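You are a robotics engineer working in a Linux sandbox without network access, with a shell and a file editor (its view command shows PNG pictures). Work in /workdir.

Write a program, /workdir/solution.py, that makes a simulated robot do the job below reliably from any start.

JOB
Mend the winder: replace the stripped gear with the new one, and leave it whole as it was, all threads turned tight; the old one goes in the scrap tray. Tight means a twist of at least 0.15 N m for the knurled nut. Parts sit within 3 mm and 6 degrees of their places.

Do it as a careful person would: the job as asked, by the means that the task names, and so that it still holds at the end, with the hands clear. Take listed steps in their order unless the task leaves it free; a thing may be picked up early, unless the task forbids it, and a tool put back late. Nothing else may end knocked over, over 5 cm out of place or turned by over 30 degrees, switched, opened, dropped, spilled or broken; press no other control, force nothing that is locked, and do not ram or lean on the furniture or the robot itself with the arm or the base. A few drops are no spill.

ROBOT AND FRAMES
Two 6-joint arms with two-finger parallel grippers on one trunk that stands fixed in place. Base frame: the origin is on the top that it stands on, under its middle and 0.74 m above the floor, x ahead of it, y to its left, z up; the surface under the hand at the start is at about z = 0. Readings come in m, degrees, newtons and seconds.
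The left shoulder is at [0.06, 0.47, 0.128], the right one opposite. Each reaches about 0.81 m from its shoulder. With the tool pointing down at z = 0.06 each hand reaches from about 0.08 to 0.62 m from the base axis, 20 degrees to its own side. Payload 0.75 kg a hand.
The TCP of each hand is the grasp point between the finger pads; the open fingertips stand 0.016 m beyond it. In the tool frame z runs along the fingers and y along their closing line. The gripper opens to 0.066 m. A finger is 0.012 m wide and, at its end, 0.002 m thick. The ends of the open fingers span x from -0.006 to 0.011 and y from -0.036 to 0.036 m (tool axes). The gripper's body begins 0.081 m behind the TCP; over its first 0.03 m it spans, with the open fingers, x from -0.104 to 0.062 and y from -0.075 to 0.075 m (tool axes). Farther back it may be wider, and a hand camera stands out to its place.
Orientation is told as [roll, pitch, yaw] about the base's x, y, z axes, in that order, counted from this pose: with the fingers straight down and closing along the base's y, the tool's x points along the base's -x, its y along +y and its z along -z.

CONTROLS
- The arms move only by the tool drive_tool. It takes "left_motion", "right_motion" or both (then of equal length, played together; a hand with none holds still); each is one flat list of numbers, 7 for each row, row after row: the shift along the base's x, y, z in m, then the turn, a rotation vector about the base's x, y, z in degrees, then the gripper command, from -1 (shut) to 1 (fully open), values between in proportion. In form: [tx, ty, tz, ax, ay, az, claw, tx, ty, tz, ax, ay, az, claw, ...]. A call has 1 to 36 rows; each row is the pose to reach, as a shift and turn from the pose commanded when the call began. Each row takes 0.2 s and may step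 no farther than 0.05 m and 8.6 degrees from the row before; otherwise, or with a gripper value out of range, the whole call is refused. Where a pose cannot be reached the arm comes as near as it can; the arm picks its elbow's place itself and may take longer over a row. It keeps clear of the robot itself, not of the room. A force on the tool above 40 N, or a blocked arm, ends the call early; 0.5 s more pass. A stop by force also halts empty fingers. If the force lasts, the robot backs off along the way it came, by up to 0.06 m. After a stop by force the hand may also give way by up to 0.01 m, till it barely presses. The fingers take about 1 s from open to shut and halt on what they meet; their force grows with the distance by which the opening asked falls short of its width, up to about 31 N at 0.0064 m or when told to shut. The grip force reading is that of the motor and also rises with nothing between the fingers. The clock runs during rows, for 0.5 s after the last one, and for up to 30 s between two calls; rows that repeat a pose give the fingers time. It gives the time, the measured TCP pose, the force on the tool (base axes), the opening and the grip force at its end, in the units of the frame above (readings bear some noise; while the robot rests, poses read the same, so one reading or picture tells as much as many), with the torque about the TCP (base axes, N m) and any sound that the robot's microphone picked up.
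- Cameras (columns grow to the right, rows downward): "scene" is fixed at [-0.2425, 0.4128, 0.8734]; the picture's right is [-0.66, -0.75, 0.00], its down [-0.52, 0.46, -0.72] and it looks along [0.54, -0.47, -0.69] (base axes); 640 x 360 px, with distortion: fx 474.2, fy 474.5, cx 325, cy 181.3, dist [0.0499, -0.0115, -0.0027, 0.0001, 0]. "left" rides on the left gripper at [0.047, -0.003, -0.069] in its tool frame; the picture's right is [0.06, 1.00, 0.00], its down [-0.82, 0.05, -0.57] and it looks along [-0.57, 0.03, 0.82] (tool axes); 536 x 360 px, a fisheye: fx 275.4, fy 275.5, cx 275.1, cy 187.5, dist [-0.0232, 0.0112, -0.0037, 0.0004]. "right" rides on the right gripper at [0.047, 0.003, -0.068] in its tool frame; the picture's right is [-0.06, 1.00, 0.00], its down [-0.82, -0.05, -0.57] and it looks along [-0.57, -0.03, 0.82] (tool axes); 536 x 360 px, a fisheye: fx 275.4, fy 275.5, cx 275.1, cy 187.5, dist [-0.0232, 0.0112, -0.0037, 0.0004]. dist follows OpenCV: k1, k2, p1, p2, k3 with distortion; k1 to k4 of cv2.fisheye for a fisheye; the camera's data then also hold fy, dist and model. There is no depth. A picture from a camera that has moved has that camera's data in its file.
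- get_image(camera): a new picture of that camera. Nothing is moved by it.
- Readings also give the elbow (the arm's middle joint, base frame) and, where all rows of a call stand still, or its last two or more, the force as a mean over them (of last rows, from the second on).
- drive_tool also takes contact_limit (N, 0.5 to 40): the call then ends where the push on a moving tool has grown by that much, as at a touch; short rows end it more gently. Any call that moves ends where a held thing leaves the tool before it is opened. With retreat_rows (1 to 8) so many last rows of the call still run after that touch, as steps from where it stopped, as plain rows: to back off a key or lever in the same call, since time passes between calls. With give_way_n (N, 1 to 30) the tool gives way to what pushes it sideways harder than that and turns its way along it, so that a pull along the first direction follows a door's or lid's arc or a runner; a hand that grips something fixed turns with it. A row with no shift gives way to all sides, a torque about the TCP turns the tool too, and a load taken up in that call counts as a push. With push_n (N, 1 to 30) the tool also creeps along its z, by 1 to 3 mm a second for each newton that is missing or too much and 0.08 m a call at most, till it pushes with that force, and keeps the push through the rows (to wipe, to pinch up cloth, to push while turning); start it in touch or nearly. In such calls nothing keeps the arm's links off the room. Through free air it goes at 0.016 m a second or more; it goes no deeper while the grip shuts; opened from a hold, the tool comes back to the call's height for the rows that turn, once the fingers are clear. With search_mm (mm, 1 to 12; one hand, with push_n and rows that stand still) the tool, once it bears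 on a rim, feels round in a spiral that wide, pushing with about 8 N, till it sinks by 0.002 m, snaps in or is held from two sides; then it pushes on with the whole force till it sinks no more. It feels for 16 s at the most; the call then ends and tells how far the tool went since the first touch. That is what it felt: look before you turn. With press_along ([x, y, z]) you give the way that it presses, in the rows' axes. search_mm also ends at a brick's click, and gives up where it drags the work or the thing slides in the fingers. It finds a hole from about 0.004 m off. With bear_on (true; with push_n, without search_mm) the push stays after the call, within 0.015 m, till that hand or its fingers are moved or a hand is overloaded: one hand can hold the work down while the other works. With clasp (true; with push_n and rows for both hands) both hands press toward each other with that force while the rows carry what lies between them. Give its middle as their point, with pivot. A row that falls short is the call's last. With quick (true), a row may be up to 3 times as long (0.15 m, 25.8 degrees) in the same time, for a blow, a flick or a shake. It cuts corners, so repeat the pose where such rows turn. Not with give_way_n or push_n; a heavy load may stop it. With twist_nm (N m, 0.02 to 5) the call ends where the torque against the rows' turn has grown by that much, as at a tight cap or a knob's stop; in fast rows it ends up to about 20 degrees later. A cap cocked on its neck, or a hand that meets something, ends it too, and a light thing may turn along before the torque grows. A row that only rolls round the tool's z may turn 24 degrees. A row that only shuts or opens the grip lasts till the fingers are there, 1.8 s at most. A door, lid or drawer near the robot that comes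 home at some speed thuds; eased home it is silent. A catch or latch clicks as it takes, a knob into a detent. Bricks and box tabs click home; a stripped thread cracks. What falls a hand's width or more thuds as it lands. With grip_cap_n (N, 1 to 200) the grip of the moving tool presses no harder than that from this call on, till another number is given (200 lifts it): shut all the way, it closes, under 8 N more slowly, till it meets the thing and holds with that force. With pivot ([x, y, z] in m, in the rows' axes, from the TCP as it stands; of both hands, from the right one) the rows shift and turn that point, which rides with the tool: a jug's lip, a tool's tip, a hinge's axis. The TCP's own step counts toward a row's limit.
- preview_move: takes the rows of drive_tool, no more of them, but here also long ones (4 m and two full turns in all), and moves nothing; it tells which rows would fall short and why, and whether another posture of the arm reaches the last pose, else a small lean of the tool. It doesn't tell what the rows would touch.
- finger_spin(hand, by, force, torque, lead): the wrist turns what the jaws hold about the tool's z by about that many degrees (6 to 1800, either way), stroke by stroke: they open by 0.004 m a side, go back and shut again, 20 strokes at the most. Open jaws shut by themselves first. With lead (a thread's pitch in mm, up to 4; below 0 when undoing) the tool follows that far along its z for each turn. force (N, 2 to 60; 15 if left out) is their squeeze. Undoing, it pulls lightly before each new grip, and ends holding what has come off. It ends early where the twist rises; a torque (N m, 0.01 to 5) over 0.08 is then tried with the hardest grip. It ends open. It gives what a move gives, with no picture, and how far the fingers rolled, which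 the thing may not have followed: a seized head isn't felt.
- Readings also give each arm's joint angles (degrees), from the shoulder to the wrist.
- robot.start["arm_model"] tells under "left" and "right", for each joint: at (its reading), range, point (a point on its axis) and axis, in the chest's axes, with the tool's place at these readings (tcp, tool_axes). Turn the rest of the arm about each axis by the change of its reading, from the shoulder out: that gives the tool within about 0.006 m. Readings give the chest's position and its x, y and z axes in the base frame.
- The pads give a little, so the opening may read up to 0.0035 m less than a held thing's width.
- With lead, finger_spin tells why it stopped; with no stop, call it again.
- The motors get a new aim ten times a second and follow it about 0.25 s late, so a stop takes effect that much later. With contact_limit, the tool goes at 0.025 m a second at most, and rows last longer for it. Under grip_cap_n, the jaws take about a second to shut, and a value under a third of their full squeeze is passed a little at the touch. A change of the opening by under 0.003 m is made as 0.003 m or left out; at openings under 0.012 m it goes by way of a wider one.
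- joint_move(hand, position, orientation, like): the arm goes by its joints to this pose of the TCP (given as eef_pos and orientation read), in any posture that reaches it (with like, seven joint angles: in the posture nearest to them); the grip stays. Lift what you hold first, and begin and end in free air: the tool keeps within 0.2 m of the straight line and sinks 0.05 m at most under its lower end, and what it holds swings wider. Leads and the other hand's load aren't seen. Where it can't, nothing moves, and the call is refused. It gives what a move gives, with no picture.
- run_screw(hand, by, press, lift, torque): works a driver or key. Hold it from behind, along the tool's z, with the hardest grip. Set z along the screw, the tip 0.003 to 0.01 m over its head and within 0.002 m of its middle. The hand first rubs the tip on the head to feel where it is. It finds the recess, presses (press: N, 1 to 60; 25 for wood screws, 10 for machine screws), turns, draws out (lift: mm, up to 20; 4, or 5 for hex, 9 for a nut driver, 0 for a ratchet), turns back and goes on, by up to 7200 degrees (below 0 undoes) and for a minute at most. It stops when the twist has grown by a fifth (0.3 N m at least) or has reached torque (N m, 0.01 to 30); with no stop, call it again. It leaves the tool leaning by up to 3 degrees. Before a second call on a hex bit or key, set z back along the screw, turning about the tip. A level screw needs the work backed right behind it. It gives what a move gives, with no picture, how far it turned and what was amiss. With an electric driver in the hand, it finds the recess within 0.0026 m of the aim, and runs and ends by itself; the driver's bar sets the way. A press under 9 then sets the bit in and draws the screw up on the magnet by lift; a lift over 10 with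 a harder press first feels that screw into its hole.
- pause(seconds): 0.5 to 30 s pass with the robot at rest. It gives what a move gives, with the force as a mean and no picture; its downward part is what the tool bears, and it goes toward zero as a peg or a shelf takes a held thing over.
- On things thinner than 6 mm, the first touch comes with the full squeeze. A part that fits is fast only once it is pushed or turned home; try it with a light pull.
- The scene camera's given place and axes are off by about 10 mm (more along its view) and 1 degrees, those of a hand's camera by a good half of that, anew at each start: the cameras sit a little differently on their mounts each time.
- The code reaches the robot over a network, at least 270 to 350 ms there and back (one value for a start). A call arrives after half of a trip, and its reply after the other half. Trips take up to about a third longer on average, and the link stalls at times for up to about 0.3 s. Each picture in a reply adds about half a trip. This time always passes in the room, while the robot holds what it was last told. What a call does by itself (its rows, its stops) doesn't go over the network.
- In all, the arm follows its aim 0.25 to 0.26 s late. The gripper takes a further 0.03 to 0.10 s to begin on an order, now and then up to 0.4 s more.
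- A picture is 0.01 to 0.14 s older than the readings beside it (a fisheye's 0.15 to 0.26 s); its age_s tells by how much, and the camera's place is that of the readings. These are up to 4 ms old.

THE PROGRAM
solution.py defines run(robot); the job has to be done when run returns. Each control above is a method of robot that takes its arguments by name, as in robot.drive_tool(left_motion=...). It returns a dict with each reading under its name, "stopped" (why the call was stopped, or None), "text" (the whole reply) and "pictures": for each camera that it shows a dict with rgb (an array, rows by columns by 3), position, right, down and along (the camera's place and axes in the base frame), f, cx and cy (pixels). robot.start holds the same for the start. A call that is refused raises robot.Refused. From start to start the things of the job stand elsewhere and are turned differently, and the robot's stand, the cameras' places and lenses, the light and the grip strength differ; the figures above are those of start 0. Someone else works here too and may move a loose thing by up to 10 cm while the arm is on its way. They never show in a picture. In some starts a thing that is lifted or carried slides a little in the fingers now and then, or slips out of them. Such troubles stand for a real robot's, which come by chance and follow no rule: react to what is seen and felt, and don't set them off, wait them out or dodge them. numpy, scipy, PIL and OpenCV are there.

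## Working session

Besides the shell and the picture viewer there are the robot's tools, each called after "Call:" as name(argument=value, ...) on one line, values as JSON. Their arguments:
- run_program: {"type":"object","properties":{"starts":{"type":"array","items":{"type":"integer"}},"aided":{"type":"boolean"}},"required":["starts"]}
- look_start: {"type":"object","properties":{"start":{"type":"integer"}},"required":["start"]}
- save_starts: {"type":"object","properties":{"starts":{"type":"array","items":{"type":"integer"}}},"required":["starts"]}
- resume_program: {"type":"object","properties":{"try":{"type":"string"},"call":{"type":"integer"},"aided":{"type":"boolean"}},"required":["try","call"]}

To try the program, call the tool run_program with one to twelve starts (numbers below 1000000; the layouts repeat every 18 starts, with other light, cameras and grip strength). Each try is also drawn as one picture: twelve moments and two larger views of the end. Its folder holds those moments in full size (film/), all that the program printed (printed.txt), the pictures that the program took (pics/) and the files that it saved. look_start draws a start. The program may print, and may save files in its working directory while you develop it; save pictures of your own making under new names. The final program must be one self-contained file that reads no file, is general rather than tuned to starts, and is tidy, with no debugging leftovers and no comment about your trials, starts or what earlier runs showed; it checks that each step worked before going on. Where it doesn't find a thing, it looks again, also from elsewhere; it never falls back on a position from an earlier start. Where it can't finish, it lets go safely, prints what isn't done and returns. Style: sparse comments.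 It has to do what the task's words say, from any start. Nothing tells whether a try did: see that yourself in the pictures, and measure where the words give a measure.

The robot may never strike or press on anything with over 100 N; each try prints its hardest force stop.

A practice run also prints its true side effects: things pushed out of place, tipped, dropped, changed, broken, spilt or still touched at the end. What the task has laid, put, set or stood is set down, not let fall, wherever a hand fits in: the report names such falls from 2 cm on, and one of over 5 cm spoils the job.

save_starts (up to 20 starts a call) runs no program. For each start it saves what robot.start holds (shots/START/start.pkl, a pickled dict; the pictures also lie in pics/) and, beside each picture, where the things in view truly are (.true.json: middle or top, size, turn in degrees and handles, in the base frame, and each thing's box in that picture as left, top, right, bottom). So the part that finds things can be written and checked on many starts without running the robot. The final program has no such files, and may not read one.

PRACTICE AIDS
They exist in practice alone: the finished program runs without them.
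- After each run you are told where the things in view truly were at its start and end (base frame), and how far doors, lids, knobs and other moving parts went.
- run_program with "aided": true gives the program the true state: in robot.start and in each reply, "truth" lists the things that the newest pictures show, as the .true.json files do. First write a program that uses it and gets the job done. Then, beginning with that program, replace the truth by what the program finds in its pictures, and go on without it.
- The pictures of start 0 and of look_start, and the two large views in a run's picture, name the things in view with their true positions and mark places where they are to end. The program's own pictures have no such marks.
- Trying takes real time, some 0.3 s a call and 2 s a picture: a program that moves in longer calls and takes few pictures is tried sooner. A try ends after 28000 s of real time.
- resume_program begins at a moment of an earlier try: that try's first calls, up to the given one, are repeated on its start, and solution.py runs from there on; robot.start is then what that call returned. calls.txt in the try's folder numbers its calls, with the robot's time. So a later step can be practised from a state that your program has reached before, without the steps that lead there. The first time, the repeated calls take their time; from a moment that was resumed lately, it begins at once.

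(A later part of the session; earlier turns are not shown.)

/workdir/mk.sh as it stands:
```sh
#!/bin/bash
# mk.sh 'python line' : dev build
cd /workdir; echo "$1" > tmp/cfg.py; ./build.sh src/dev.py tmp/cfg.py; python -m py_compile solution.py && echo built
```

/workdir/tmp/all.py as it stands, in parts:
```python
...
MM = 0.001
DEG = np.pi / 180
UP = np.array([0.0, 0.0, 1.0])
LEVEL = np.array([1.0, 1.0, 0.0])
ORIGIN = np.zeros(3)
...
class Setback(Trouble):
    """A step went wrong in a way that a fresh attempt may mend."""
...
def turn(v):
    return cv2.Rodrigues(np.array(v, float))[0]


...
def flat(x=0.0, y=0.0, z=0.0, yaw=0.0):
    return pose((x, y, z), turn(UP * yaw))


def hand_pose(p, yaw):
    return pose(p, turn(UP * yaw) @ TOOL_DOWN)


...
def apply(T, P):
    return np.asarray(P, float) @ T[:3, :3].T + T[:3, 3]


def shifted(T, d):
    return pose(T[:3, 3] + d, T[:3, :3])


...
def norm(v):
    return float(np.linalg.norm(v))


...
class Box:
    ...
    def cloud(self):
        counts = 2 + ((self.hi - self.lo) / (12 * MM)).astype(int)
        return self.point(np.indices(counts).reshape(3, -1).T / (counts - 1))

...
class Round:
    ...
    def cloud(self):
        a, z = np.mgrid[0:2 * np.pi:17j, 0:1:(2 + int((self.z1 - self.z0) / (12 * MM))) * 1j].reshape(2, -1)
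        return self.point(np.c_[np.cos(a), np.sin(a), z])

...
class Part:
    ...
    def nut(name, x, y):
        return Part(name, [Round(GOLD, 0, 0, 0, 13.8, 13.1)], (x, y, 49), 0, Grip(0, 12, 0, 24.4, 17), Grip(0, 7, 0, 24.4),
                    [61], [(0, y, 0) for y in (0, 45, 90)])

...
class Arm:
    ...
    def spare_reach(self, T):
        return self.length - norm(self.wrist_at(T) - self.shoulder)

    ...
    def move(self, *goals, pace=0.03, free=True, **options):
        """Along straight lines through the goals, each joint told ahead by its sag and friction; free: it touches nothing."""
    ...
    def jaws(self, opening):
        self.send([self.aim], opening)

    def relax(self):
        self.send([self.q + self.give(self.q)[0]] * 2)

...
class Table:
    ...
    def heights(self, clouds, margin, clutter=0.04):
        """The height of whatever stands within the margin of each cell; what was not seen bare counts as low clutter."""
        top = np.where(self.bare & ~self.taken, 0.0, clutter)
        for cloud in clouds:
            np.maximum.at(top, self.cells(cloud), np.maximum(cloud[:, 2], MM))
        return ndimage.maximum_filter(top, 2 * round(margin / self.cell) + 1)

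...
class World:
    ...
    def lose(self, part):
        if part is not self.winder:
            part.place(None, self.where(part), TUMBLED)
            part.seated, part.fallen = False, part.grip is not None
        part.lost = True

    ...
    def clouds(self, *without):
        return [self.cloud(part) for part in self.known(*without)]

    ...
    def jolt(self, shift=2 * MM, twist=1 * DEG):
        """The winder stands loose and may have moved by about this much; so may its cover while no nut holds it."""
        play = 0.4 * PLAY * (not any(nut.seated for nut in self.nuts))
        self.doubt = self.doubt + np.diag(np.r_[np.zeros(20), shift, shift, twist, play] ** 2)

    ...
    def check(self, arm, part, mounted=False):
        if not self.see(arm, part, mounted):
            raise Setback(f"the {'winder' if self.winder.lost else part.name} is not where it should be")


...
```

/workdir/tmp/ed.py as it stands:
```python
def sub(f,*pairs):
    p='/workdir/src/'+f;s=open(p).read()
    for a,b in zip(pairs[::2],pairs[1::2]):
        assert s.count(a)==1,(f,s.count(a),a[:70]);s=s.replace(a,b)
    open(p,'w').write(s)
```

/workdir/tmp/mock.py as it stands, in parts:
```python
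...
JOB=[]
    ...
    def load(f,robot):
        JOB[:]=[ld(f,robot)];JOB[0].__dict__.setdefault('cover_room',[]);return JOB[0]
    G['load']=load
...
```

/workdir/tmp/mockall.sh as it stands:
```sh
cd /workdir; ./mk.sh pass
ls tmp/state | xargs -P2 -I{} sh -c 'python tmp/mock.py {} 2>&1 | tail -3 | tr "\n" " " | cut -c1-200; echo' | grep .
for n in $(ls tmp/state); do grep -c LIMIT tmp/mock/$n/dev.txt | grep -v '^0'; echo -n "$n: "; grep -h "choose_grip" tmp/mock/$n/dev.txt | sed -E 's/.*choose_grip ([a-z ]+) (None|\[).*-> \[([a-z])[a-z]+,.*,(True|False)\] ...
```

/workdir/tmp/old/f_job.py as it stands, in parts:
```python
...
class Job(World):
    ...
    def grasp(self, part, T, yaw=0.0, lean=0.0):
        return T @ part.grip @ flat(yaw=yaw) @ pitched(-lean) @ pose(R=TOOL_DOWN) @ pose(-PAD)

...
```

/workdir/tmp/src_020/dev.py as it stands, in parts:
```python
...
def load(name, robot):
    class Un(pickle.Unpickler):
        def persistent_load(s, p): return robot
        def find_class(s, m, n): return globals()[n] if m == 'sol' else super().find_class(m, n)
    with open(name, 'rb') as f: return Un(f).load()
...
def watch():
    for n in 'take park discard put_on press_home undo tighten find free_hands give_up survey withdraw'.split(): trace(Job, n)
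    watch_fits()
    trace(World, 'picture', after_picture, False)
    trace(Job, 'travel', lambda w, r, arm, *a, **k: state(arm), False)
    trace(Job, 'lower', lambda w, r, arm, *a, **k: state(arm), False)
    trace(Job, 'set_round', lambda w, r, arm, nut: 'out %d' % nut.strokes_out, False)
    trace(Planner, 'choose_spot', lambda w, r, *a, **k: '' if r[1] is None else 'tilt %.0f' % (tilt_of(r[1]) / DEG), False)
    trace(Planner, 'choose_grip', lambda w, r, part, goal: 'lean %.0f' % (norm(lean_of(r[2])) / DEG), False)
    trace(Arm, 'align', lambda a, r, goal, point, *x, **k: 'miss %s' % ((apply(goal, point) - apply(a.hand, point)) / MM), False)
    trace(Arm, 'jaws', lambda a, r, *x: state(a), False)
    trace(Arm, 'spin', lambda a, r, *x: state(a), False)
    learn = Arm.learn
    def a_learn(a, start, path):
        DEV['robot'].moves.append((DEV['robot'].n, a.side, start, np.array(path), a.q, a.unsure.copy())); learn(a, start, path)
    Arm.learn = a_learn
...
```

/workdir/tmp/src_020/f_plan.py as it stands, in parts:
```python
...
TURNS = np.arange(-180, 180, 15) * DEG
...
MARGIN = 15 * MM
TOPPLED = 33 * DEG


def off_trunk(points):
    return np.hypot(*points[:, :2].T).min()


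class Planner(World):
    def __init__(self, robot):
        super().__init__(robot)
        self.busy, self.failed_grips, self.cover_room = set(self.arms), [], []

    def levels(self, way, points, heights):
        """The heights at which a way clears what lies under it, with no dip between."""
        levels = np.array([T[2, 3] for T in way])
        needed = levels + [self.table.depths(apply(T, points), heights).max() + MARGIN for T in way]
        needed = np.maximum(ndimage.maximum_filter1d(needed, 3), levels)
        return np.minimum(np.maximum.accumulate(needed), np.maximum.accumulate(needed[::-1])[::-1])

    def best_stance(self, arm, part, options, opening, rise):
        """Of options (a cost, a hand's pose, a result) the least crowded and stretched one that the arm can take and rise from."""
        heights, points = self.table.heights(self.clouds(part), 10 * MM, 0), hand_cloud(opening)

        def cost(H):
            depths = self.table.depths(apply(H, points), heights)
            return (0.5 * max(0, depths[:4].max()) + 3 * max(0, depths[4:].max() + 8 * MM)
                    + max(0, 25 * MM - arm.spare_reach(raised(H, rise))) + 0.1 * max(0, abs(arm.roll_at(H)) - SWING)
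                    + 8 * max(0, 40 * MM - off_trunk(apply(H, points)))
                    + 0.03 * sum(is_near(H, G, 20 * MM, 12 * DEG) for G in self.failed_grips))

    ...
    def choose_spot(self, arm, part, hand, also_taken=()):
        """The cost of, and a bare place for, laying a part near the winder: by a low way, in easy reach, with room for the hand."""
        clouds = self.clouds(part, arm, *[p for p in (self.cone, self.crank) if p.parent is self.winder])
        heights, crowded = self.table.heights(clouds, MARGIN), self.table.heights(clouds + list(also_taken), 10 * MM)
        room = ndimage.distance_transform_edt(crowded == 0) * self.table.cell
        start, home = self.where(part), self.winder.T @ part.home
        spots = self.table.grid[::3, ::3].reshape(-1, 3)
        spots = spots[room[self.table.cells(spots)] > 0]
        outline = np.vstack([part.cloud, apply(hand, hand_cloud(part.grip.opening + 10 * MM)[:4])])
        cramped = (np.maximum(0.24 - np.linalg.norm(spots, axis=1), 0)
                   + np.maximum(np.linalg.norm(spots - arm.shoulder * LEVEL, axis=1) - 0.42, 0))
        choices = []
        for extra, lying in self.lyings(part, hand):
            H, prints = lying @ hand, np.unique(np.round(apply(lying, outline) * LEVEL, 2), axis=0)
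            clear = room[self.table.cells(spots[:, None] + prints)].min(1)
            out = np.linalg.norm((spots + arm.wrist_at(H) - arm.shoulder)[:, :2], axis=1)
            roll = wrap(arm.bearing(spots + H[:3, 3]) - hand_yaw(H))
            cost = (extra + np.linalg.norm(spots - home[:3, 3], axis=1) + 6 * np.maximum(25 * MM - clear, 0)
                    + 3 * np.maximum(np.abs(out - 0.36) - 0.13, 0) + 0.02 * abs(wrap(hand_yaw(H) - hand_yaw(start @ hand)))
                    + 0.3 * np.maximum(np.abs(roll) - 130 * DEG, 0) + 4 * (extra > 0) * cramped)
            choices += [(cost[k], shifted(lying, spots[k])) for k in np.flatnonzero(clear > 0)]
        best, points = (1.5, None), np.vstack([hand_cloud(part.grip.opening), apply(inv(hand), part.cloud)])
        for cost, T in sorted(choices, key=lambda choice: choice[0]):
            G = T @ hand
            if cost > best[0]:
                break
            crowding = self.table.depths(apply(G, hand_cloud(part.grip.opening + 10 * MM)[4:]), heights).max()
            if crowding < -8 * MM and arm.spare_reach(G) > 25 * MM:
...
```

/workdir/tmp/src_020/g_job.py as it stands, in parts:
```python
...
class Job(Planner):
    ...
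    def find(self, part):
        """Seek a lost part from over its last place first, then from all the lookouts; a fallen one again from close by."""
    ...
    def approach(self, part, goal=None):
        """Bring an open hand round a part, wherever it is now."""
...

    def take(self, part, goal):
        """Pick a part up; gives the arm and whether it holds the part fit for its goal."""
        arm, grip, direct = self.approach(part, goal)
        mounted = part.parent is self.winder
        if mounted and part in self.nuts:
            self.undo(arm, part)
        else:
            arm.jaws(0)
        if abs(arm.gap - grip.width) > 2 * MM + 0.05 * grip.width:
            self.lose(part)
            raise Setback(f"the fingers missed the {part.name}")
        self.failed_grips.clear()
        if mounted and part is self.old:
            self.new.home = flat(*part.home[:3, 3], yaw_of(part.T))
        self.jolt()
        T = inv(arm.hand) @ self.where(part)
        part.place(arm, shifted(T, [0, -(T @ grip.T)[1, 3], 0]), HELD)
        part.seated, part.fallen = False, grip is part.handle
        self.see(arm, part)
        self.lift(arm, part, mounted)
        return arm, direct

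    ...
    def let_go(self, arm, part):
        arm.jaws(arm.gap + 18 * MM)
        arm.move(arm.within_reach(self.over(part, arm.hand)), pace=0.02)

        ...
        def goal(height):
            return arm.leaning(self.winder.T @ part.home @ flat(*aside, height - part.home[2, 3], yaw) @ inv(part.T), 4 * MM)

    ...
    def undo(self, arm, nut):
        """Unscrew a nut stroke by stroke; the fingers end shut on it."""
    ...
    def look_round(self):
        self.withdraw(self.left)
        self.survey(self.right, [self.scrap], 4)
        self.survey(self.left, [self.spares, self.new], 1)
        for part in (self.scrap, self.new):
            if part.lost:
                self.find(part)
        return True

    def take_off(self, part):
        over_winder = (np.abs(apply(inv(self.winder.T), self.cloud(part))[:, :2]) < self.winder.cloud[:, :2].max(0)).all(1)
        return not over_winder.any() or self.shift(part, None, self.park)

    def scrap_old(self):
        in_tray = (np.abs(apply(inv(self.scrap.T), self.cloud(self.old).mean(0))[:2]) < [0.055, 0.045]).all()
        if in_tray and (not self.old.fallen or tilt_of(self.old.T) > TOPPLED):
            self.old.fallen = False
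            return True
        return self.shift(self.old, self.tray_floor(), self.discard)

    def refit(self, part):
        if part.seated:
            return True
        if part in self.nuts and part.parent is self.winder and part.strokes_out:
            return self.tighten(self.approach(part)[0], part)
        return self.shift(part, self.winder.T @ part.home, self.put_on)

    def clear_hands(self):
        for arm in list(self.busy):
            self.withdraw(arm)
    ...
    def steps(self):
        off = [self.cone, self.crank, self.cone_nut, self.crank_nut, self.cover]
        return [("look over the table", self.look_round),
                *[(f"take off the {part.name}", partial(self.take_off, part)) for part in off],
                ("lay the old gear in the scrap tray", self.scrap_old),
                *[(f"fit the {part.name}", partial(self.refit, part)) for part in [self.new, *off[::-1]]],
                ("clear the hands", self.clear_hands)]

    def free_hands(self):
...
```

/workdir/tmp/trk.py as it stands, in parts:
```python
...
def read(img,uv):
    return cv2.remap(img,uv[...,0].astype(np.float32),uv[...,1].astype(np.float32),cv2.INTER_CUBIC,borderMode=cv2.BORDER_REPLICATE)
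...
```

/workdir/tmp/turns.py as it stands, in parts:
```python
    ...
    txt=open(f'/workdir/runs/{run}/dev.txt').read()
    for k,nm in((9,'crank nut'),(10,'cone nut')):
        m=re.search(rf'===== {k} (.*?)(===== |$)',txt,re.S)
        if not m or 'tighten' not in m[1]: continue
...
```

View /workdir/tmp/m.png

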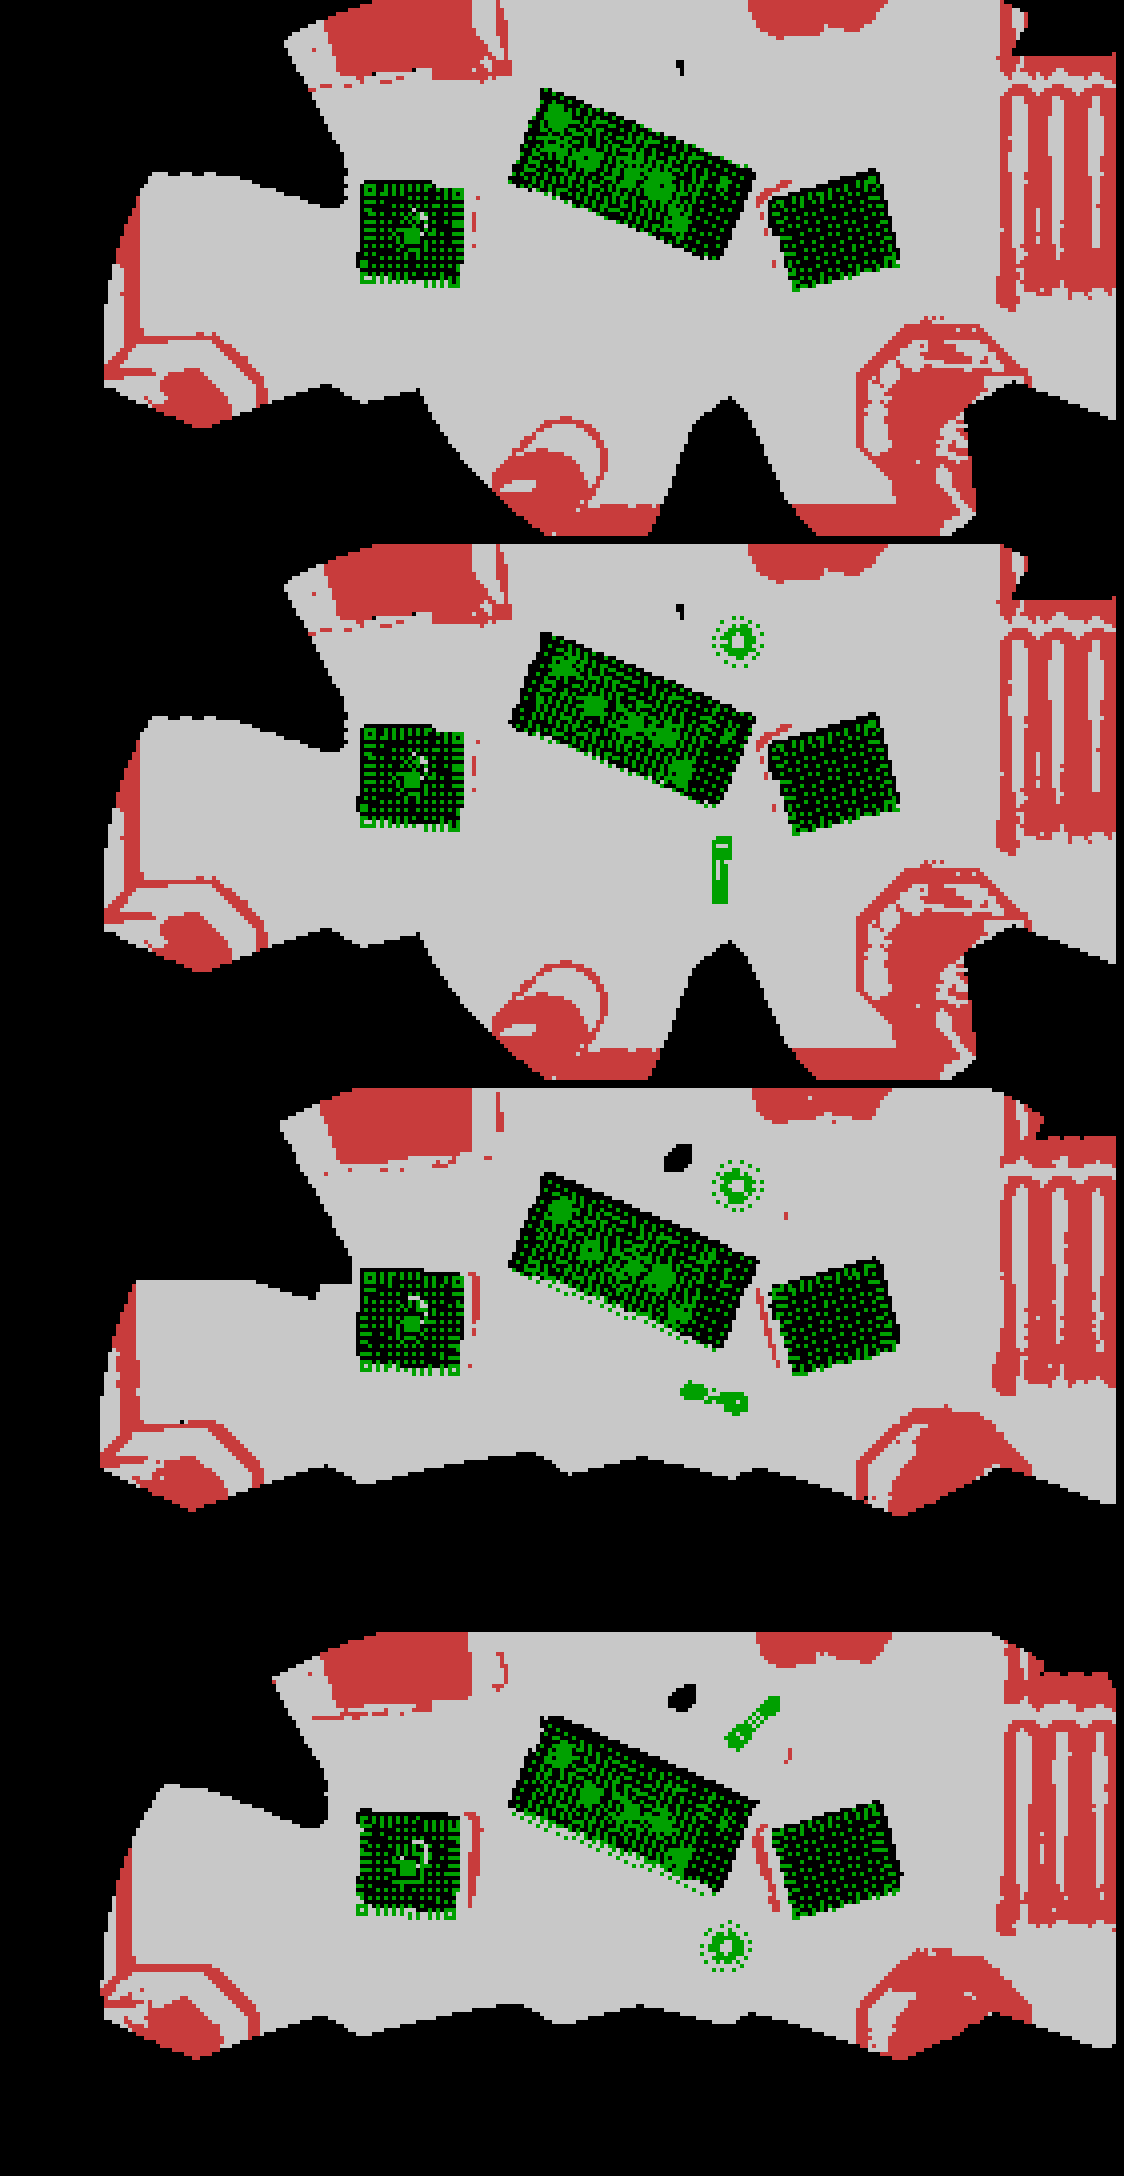

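```bash
cd /workdir; export PYTHONPATH=$PYTHONPATH:tmp; python - <<'E'
from ed import sub
sub('f_plan.py',
'''TOPPLED = 33 * DEG
''','''TOPPLED = 33 * DEG
BULK = np.array([(50, 0, -81), (-88, 0, -81), *((x, y, -81) for x in (-25, 0, 25) for y in (-69, 69))]) * MM
''',
'''        self.busy, self.failed_grips, self.cover_room = set(self.arms), [], []
''','''        self.busy, self.failed_grips, self.cover_room = set(self.arms), [], []
        self.first_stand = self.work_stand = None

    def choose_stand(self):
        """Where the winder is to stand for the work: a little nearer if a nut is at the very end of both arms' reach."""
        def spare(T):
            return min(max(arm.spare_reach(hand_pose(apply(T @ nut.home, UP * 22 * MM), 0)) for arm in self.arms) for nut in self.nuts)

        def free(T):
            cells = self.table.cells(apply(T, self.winder.cloud))
            return not blocked[cells].any()

        blocked = (self.table.heights([self.cloud(self.scrap), self.cloud(self.spares)], MARGIN, 0) > 0) | ndimage.binary_opening(self.table.taken)
        stands = [self.winder.T @ flat(yaw=yaw) @ flat(45 * MM, yaw=-yaw) for yaw in TURNS if spare(self.winder.T) < 25 * MM]
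        return max([self.winder.T, *filter(free, stands)], key=spare)
''',
'''8 * max(0, 40 * MM - off_trunk(apply(H, points)))''','''8 * max(0, 45 * MM - off_trunk(apply(H, BULK)))''',
'''        heights, crowded = self.table.heights(clouds, MARGIN), self.table.heights(clouds + list(also_taken), 10 * MM)
''','''        heights = self.table.heights(clouds, MARGIN)
        crowded = self.table.heights([*clouds, *also_taken, apply(self.work_stand, self.winder.cloud)], 10 * MM)
''',
'''        cramped = (np.maximum(0.24 - np.linalg.norm(spots, axis=1), 0)
                   + np.maximum(np.linalg.norm(spots - arm.shoulder * LEVEL, axis=1) - 0.42, 0))
''','''        by_trunk = np.maximum(0.24 - np.linalg.norm(spots, axis=1), 0)
        cramped = by_trunk + np.maximum(np.linalg.norm(spots - arm.shoulder * LEVEL, axis=1) - 0.42, 0)
''',
'''130 * DEG, 0) + 4 * (extra > 0) * cramped)''','''130 * DEG, 0) + by_trunk + 3 * (extra > 0) * cramped)''')
sub('g_job.py',
'''    def take(self, part, goal):
        """Pick a part up; gives the arm and whether it holds the part fit for its goal."""
        arm, grip, direct = self.approach(part, goal)
        mounted = part.parent is self.winder
        if mounted and part in self.nuts:
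            self.undo(arm, part)
        else:
            arm.jaws(0)
        if abs(arm.gap - grip.width) > 2 * MM + 0.05 * grip.width:
            self.lose(part)
            raise Setback(f"the fingers missed the {part.name}")
        self.failed_grips.clear()
        if mounted''','''    def grasp(self, part, goal=None):
        arm, grip, direct = self.approach(part, goal)
        if part.parent is self.winder and part in self.nuts:
            self.undo(arm, part)
        else:
            arm.jaws(0)
        if abs(arm.gap - grip.width) > 2 * MM + 0.05 * grip.width:
            self.lose(part)
            raise Setback(f"the fingers missed the {part.name}")
        self.failed_grips.clear()
        return arm, grip, direct

    def take(self, part, goal):
        """Pick a part up; gives the arm and whether it holds the part fit for its goal."""
        arm, grip, direct = self.grasp(part, goal)
        mounted = part.parent is self.winder
        if mounted''',
'''                self.find(part)
        return True

    def take_off''','''                self.find(part)
        self.first_stand, self.work_stand = self.winder.T, self.choose_stand()
        return True

    def slide(self, stand):
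        """Draw the winder to a stand by the handle of its screwed-down cover."""
        if norm((stand - self.winder.T)[:3, 3]) < 20 * MM:
            return True
        arm = self.grasp(self.cover)[0]
        start, way, lag = arm.hand, (stand - self.winder.T)[:3, 3], ORIGIN
        for _ in range(3):
            arm.move(shifted(start, way + lag), pace=5 * MM, free=False)
            short = way - (arm.hand - start)[:3, 3] * LEVEL
            lag = lag + short * min(1, 15 * MM / norm(short))
            if norm(short) < 4 * MM:
                break
        arm.relax()
        self.winder.T = shifted(self.winder.T, (arm.hand - start)[:3, 3] * LEVEL)
        self.jolt(5 * MM, 4 * DEG)
        self.let_go(arm, self.cover)
        self.check(arm, self.cover)

    def take_off''',
'''        off = [self.cone, self.crank, self.cone_nut, self.crank_nut, self.cover]
        return [("look over the table", self.look_round),
                *[(f"take off the {part.name}", partial(self.take_off, part)) for part in off],
                ("lay the old gear in the scrap tray", self.scrap_old),
                *[(f"fit the {part.name}", partial(self.refit, part)) for part in [self.new, *off[::-1]]],
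                ("clear the hands", self.clear_hands)]
''','''        def each(words, step, *parts):
            return [(f"{words} the {part.name}", partial(step, part)) for part in parts]

        return [("look over the table", self.look_round),
                *each("take off", self.take_off, self.cone, self.crank),
                ("bring the winder within easy reach", lambda: self.slide(self.work_stand)),
                *each("take off", self.take_off, self.cone_nut, self.crank_nut, self.cover),
                ("lay the old gear in the scrap tray", self.scrap_old),
                *each("fit", self.refit, self.new, self.cover, self.crank_nut, self.cone_nut),
                ("leave the winder where it stood", lambda: self.slide(self.first_stand)),
                *each("fit", self.refit, self.crank, self.cone),
                ("clear the hands", self.clear_hands)]
''')
E
grep -n "spares" src/*.py | head
```

```text
src/c_model.py:91:        Part("spares tray", tray(BLUE, -60, 60, 60, 0, 4, 14, 4), period=90)]
src/dev.py:56:        'old gear': 'stripped gear', 'new gear': 'new gear', 'scrap tray': 'scrap tray', 'spares tray': 'blue spares tray'}
src/e_world.py:60:         self.old, self.new, self.scrap, self.spares) = self.parts
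src/f_plan.py:31:        blocked = (self.table.heights([self.cloud(self.scrap), self.cloud(self.spares)], MARGIN, 0) > 0) | ndimage.binary_opening(self.table.taken)
src/g_job.py:357:        self.survey(self.left, [self.spares, self.new], 1)
```

```bash
cd /workdir; export PYTHONPATH=$PYTHONPATH:tmp; python - <<'E'
from ed import sub
sub('f_plan.py',
'''        def free(T):
            cells = self.table.cells(apply(T, self.winder.cloud))
            return not blocked[cells].any()

        blocked = (self.table.heights([self.cloud(self.scrap), self.cloud(self.spares)], MARGIN, 0) > 0) | ndimage.binary_opening(self.table.taken)
        stands = [self.winder.T @ flat(yaw=yaw) @ flat(45 * MM, yaw=-yaw) for yaw in TURNS if spare(self.winder.T) < 25 * MM]
        return max([self.winder.T, *filter(free, stands)], key=spare)
''','''        here = self.winder.T
        blocked = ndimage.binary_opening(self.table.taken) | (self.table.heights(self.clouds(self.winder), MARGIN, 0) > 0)
        stands = [shifted(here, turn(UP * yaw)[0] * 45 * MM) for yaw in TURNS if spare(here) < 25 * MM]
        return max([here] + [T for T in stands if not blocked[self.table.cells(apply(T, self.winder.cloud))].any()], key=spare)
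''')
sub('g_job.py',
'''            lag = lag + short * min(1, 15 * MM / norm(short))
            if norm(short) < 4 * MM:
                break
''','''            if norm(short) < 4 * MM:
                break
            lag = lag + short * min(1, 15 * MM / norm(short))
''')
sub('dev.py',"'take park discard","'take slide park discard")
s=open('tmp/mock.py').read()
s=s.replace("JOB[0].__dict__.setdefault('cover_room',[]);","j=JOB[0];j.cover_room=[];j.first_stand,j.work_stand=j.winder.T,j.choose_stand();")
open('tmp/mock.py','w').write(s)
s=open('tmp/turns.py').read()
s=s.replace("for k,nm in((9,'crank nut'),(10,'cone nut')):","for nm in('crank nut','cone nut'):").replace("===== {k} (.*?)","===== \\d+ fit the {nm}(.*?)")
open('tmp/turns.py','w').write(s)
s=open('tmp/spins.py').read();print(s)
E
cat > tmp/t.py <<'E'
from lib import *
for run in sorted(r for r in os.listdir('runs') if r[:3] in('017','018','019','020')):
    n=int(run.split('start')[1]);f=f'runs/{run}/step01.pkl'
    if not os.path.exists(f):continue
    w=load(f,None);T=w.choose_stand()
    if T is not w.winder.T: print(run,(T-w.winder.T)[:2,3]/MM,[ '%.0f'%(a.spare_reach(hand_pose(apply(T@w.crank_nut.home,UP*22*MM),0))/MM) for a in w.arms])
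E
python tmp/t.py; sh tmp/mockall.sh 2>&1 | cut -c1-200; sh tmp/ev.sh ../tmp/mock/7 2>/dev/null | grep -E "=====|choose_spot .*\[\]|slide" | cut -c1-150
```

```text
from views import *
import re
for run in sorted(r for r in os.listdir('/workdir/runs') if r[:3] in sys.argv[1:]):
    if not os.path.exists(f'/workdir/runs/{run}/log.pkl'): continue
    log=load(f'/workdir/runs/{run}/log.pkl',None)
    for i,(n,name,k,r) in enumerate(log):
        if name=='finger_spin':
            s=k['hand'];p=next(x[3] for x in log[i-1::-1] if s+'_eef_pos' in x[3]);A,B=read_pose(p,s),read_pose(r,s)
            sh=np.array([.06,.47*(1 if s=='left' else -1)]);u=unit(A[:2,3]-sh);d=(B-A)[:3,3]/MM
            print(run[:3],run[9:],n,s[0],'R%.0f'%(norm(A[:2,3]-sh)/MM),'rad %.0f tan %.0f z %.0f'%(d[:2]@u,d[1]*u[0]-d[0]*u[1],d[2]),'lean',lean_of(A)[:2]/DEG,lean_of(B)[:2]/DEG,'j7 %.0f %.0f'%(p[s+'_joint angles'][6],r[s+'_joint angles'][6]),'gap %.0f'%(r[s+'_finger_gap']/MM),*re.findall(r'(?:rolled|strokes): (\S+)',r['text']),'%.0fs'%(r['clock']-p['clock']),r['stopped'][:int(os.environ.get('W',38))])

017_start43 [-31.8  31.8] ['36', '-18']
018_start61 [-31.8  31.8] ['43', '-19']
019_start79 [-31.8  31.8] ['40', '-18']
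020_start97 [-31.8  31.8] ['38', '-18']
built
The winder is mended. 1 sim time 640 
The winder is mended. 0 sim time 676 
The winder is mended. 12 sim time 621 
The winder is mended. 13 sim time 614 
The winder is mended. 15 sim time 620 
The winder is mended. 16 sim time 631 
The winder is mended. 17 sim time 676 
The winder is mended. 3 sim time 621 
The winder is mended. 4 sim time 629 
The winder is mended. 5 sim time 627 
The winder is mended. 9 sim time 639 
The winder is mended. 7 sim time 691 
0: r-,r-,r-,l-,r-,r,l16,r,l,r,r,r, 317   676  END cpu 9
1: r-,r-,r-,l-,r-,r,l,r,l,r,r,r, 312   640  END cpu 8
12: r-,r-,r-,r-,r-,r,r23,r,r,r,r,r, 303   621  END cpu 7
13: r-,r-,r-,r-,r-,r,r3,r,r,r,r,r, 302   614  END cpu 8
15: r-,r-,r-,r-,r-,r,l8,r,r,r,r,r, 305   620  END cpu 8
16: r-,r-,r-,r-,r-,r,l,r,r,r,r,r, 307   631  END cpu 8
17: r-,l-,r-,l-,r-,r,l8,r,l,r,l,r, 318   676  END cpu 7
3: r-,r-,r-,r-,r-,r,l23,r,r,r,r,r, 306   621  END cpu 7
4: r-,r-,r-,r-,r-,r,l16,r,r,r,r,r, 306   629  END cpu 7
5: r-,r-,r-,r-,r-,r,l8,r,r,r,r,r, 307   627  END cpu 7
7: r-,r-,r-,r-,l-,r-,r,l8,r,l,r,r-,r,r, 336   691  END cpu 9
9: r-,r-,r-,l-,l-,r,l,l,l,r,r,r, 308   639  END cpu 7
 0 0 ===== 1 take off the cone
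 9 15 choose_spot right cone [-0. 0. 69.]/180 [] -> [0.1622,[455. -220. 0.]/-120] tilt 0
 16 26 ===== 2 take off the crank
 24 38 choose_spot right crank [-0. 0. 19.]/-180 [] -> [0.2227,[230. 20. 3.8]/15] tilt 19
 31 51 ===== 3 bring the winder within easy reach
 31 51 slide [326.8 -50.8 -0. ]/-111
 41 66 slide [326.8 -50.8 -0. ]/-111
 41 66 ===== 4 take off the cone nut
 68 148 choose_spot right cone nut [0.2 -0.1 18.8]/-28 [] -> [0.1404,[170. -160. 0.]/-150] tilt 0
 75 158 ===== 5 take off the crank nut
 103 245 choose_spot left crank nut [-0.4 -0.3 18.4]/-142 [] -> [0.1197,[410. 125. 0.]/-150] tilt 0
 110 256 ===== 6 take off the cover
 120 276 choose_spot right cover [9.9 -0. 24. ]/-90 [] -> [0.5574,[440. -415. 0.]/90] tilt 0
 127 290 ===== 7 lay the old gear in the scrap tray
 144 319 ===== 8 fit the new gear
 173 362 ===== 9 fit the cover
 200 407 ===== 10 fit the crank nut
 243 506 ===== 11 fit the cone nut
 286 603 ===== 12 leave the winder where it stood
 286 603 slide [358.6 -82.6 -0. ]/-111
 297 625 slide [358.6 -82.6 -0. ]/-111
 297 625 ===== 13 fit the crank
 317 661 ===== 14 fit the cone
 335 687 ===== 15 clear the hands
```

```bash
cd /workdir; sed -i "s/r\['stopped'\]\[:int/(r['stopped'] or '')[:int/" tmp/spins.py; ./mk.sh pass
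```

```text
built
```

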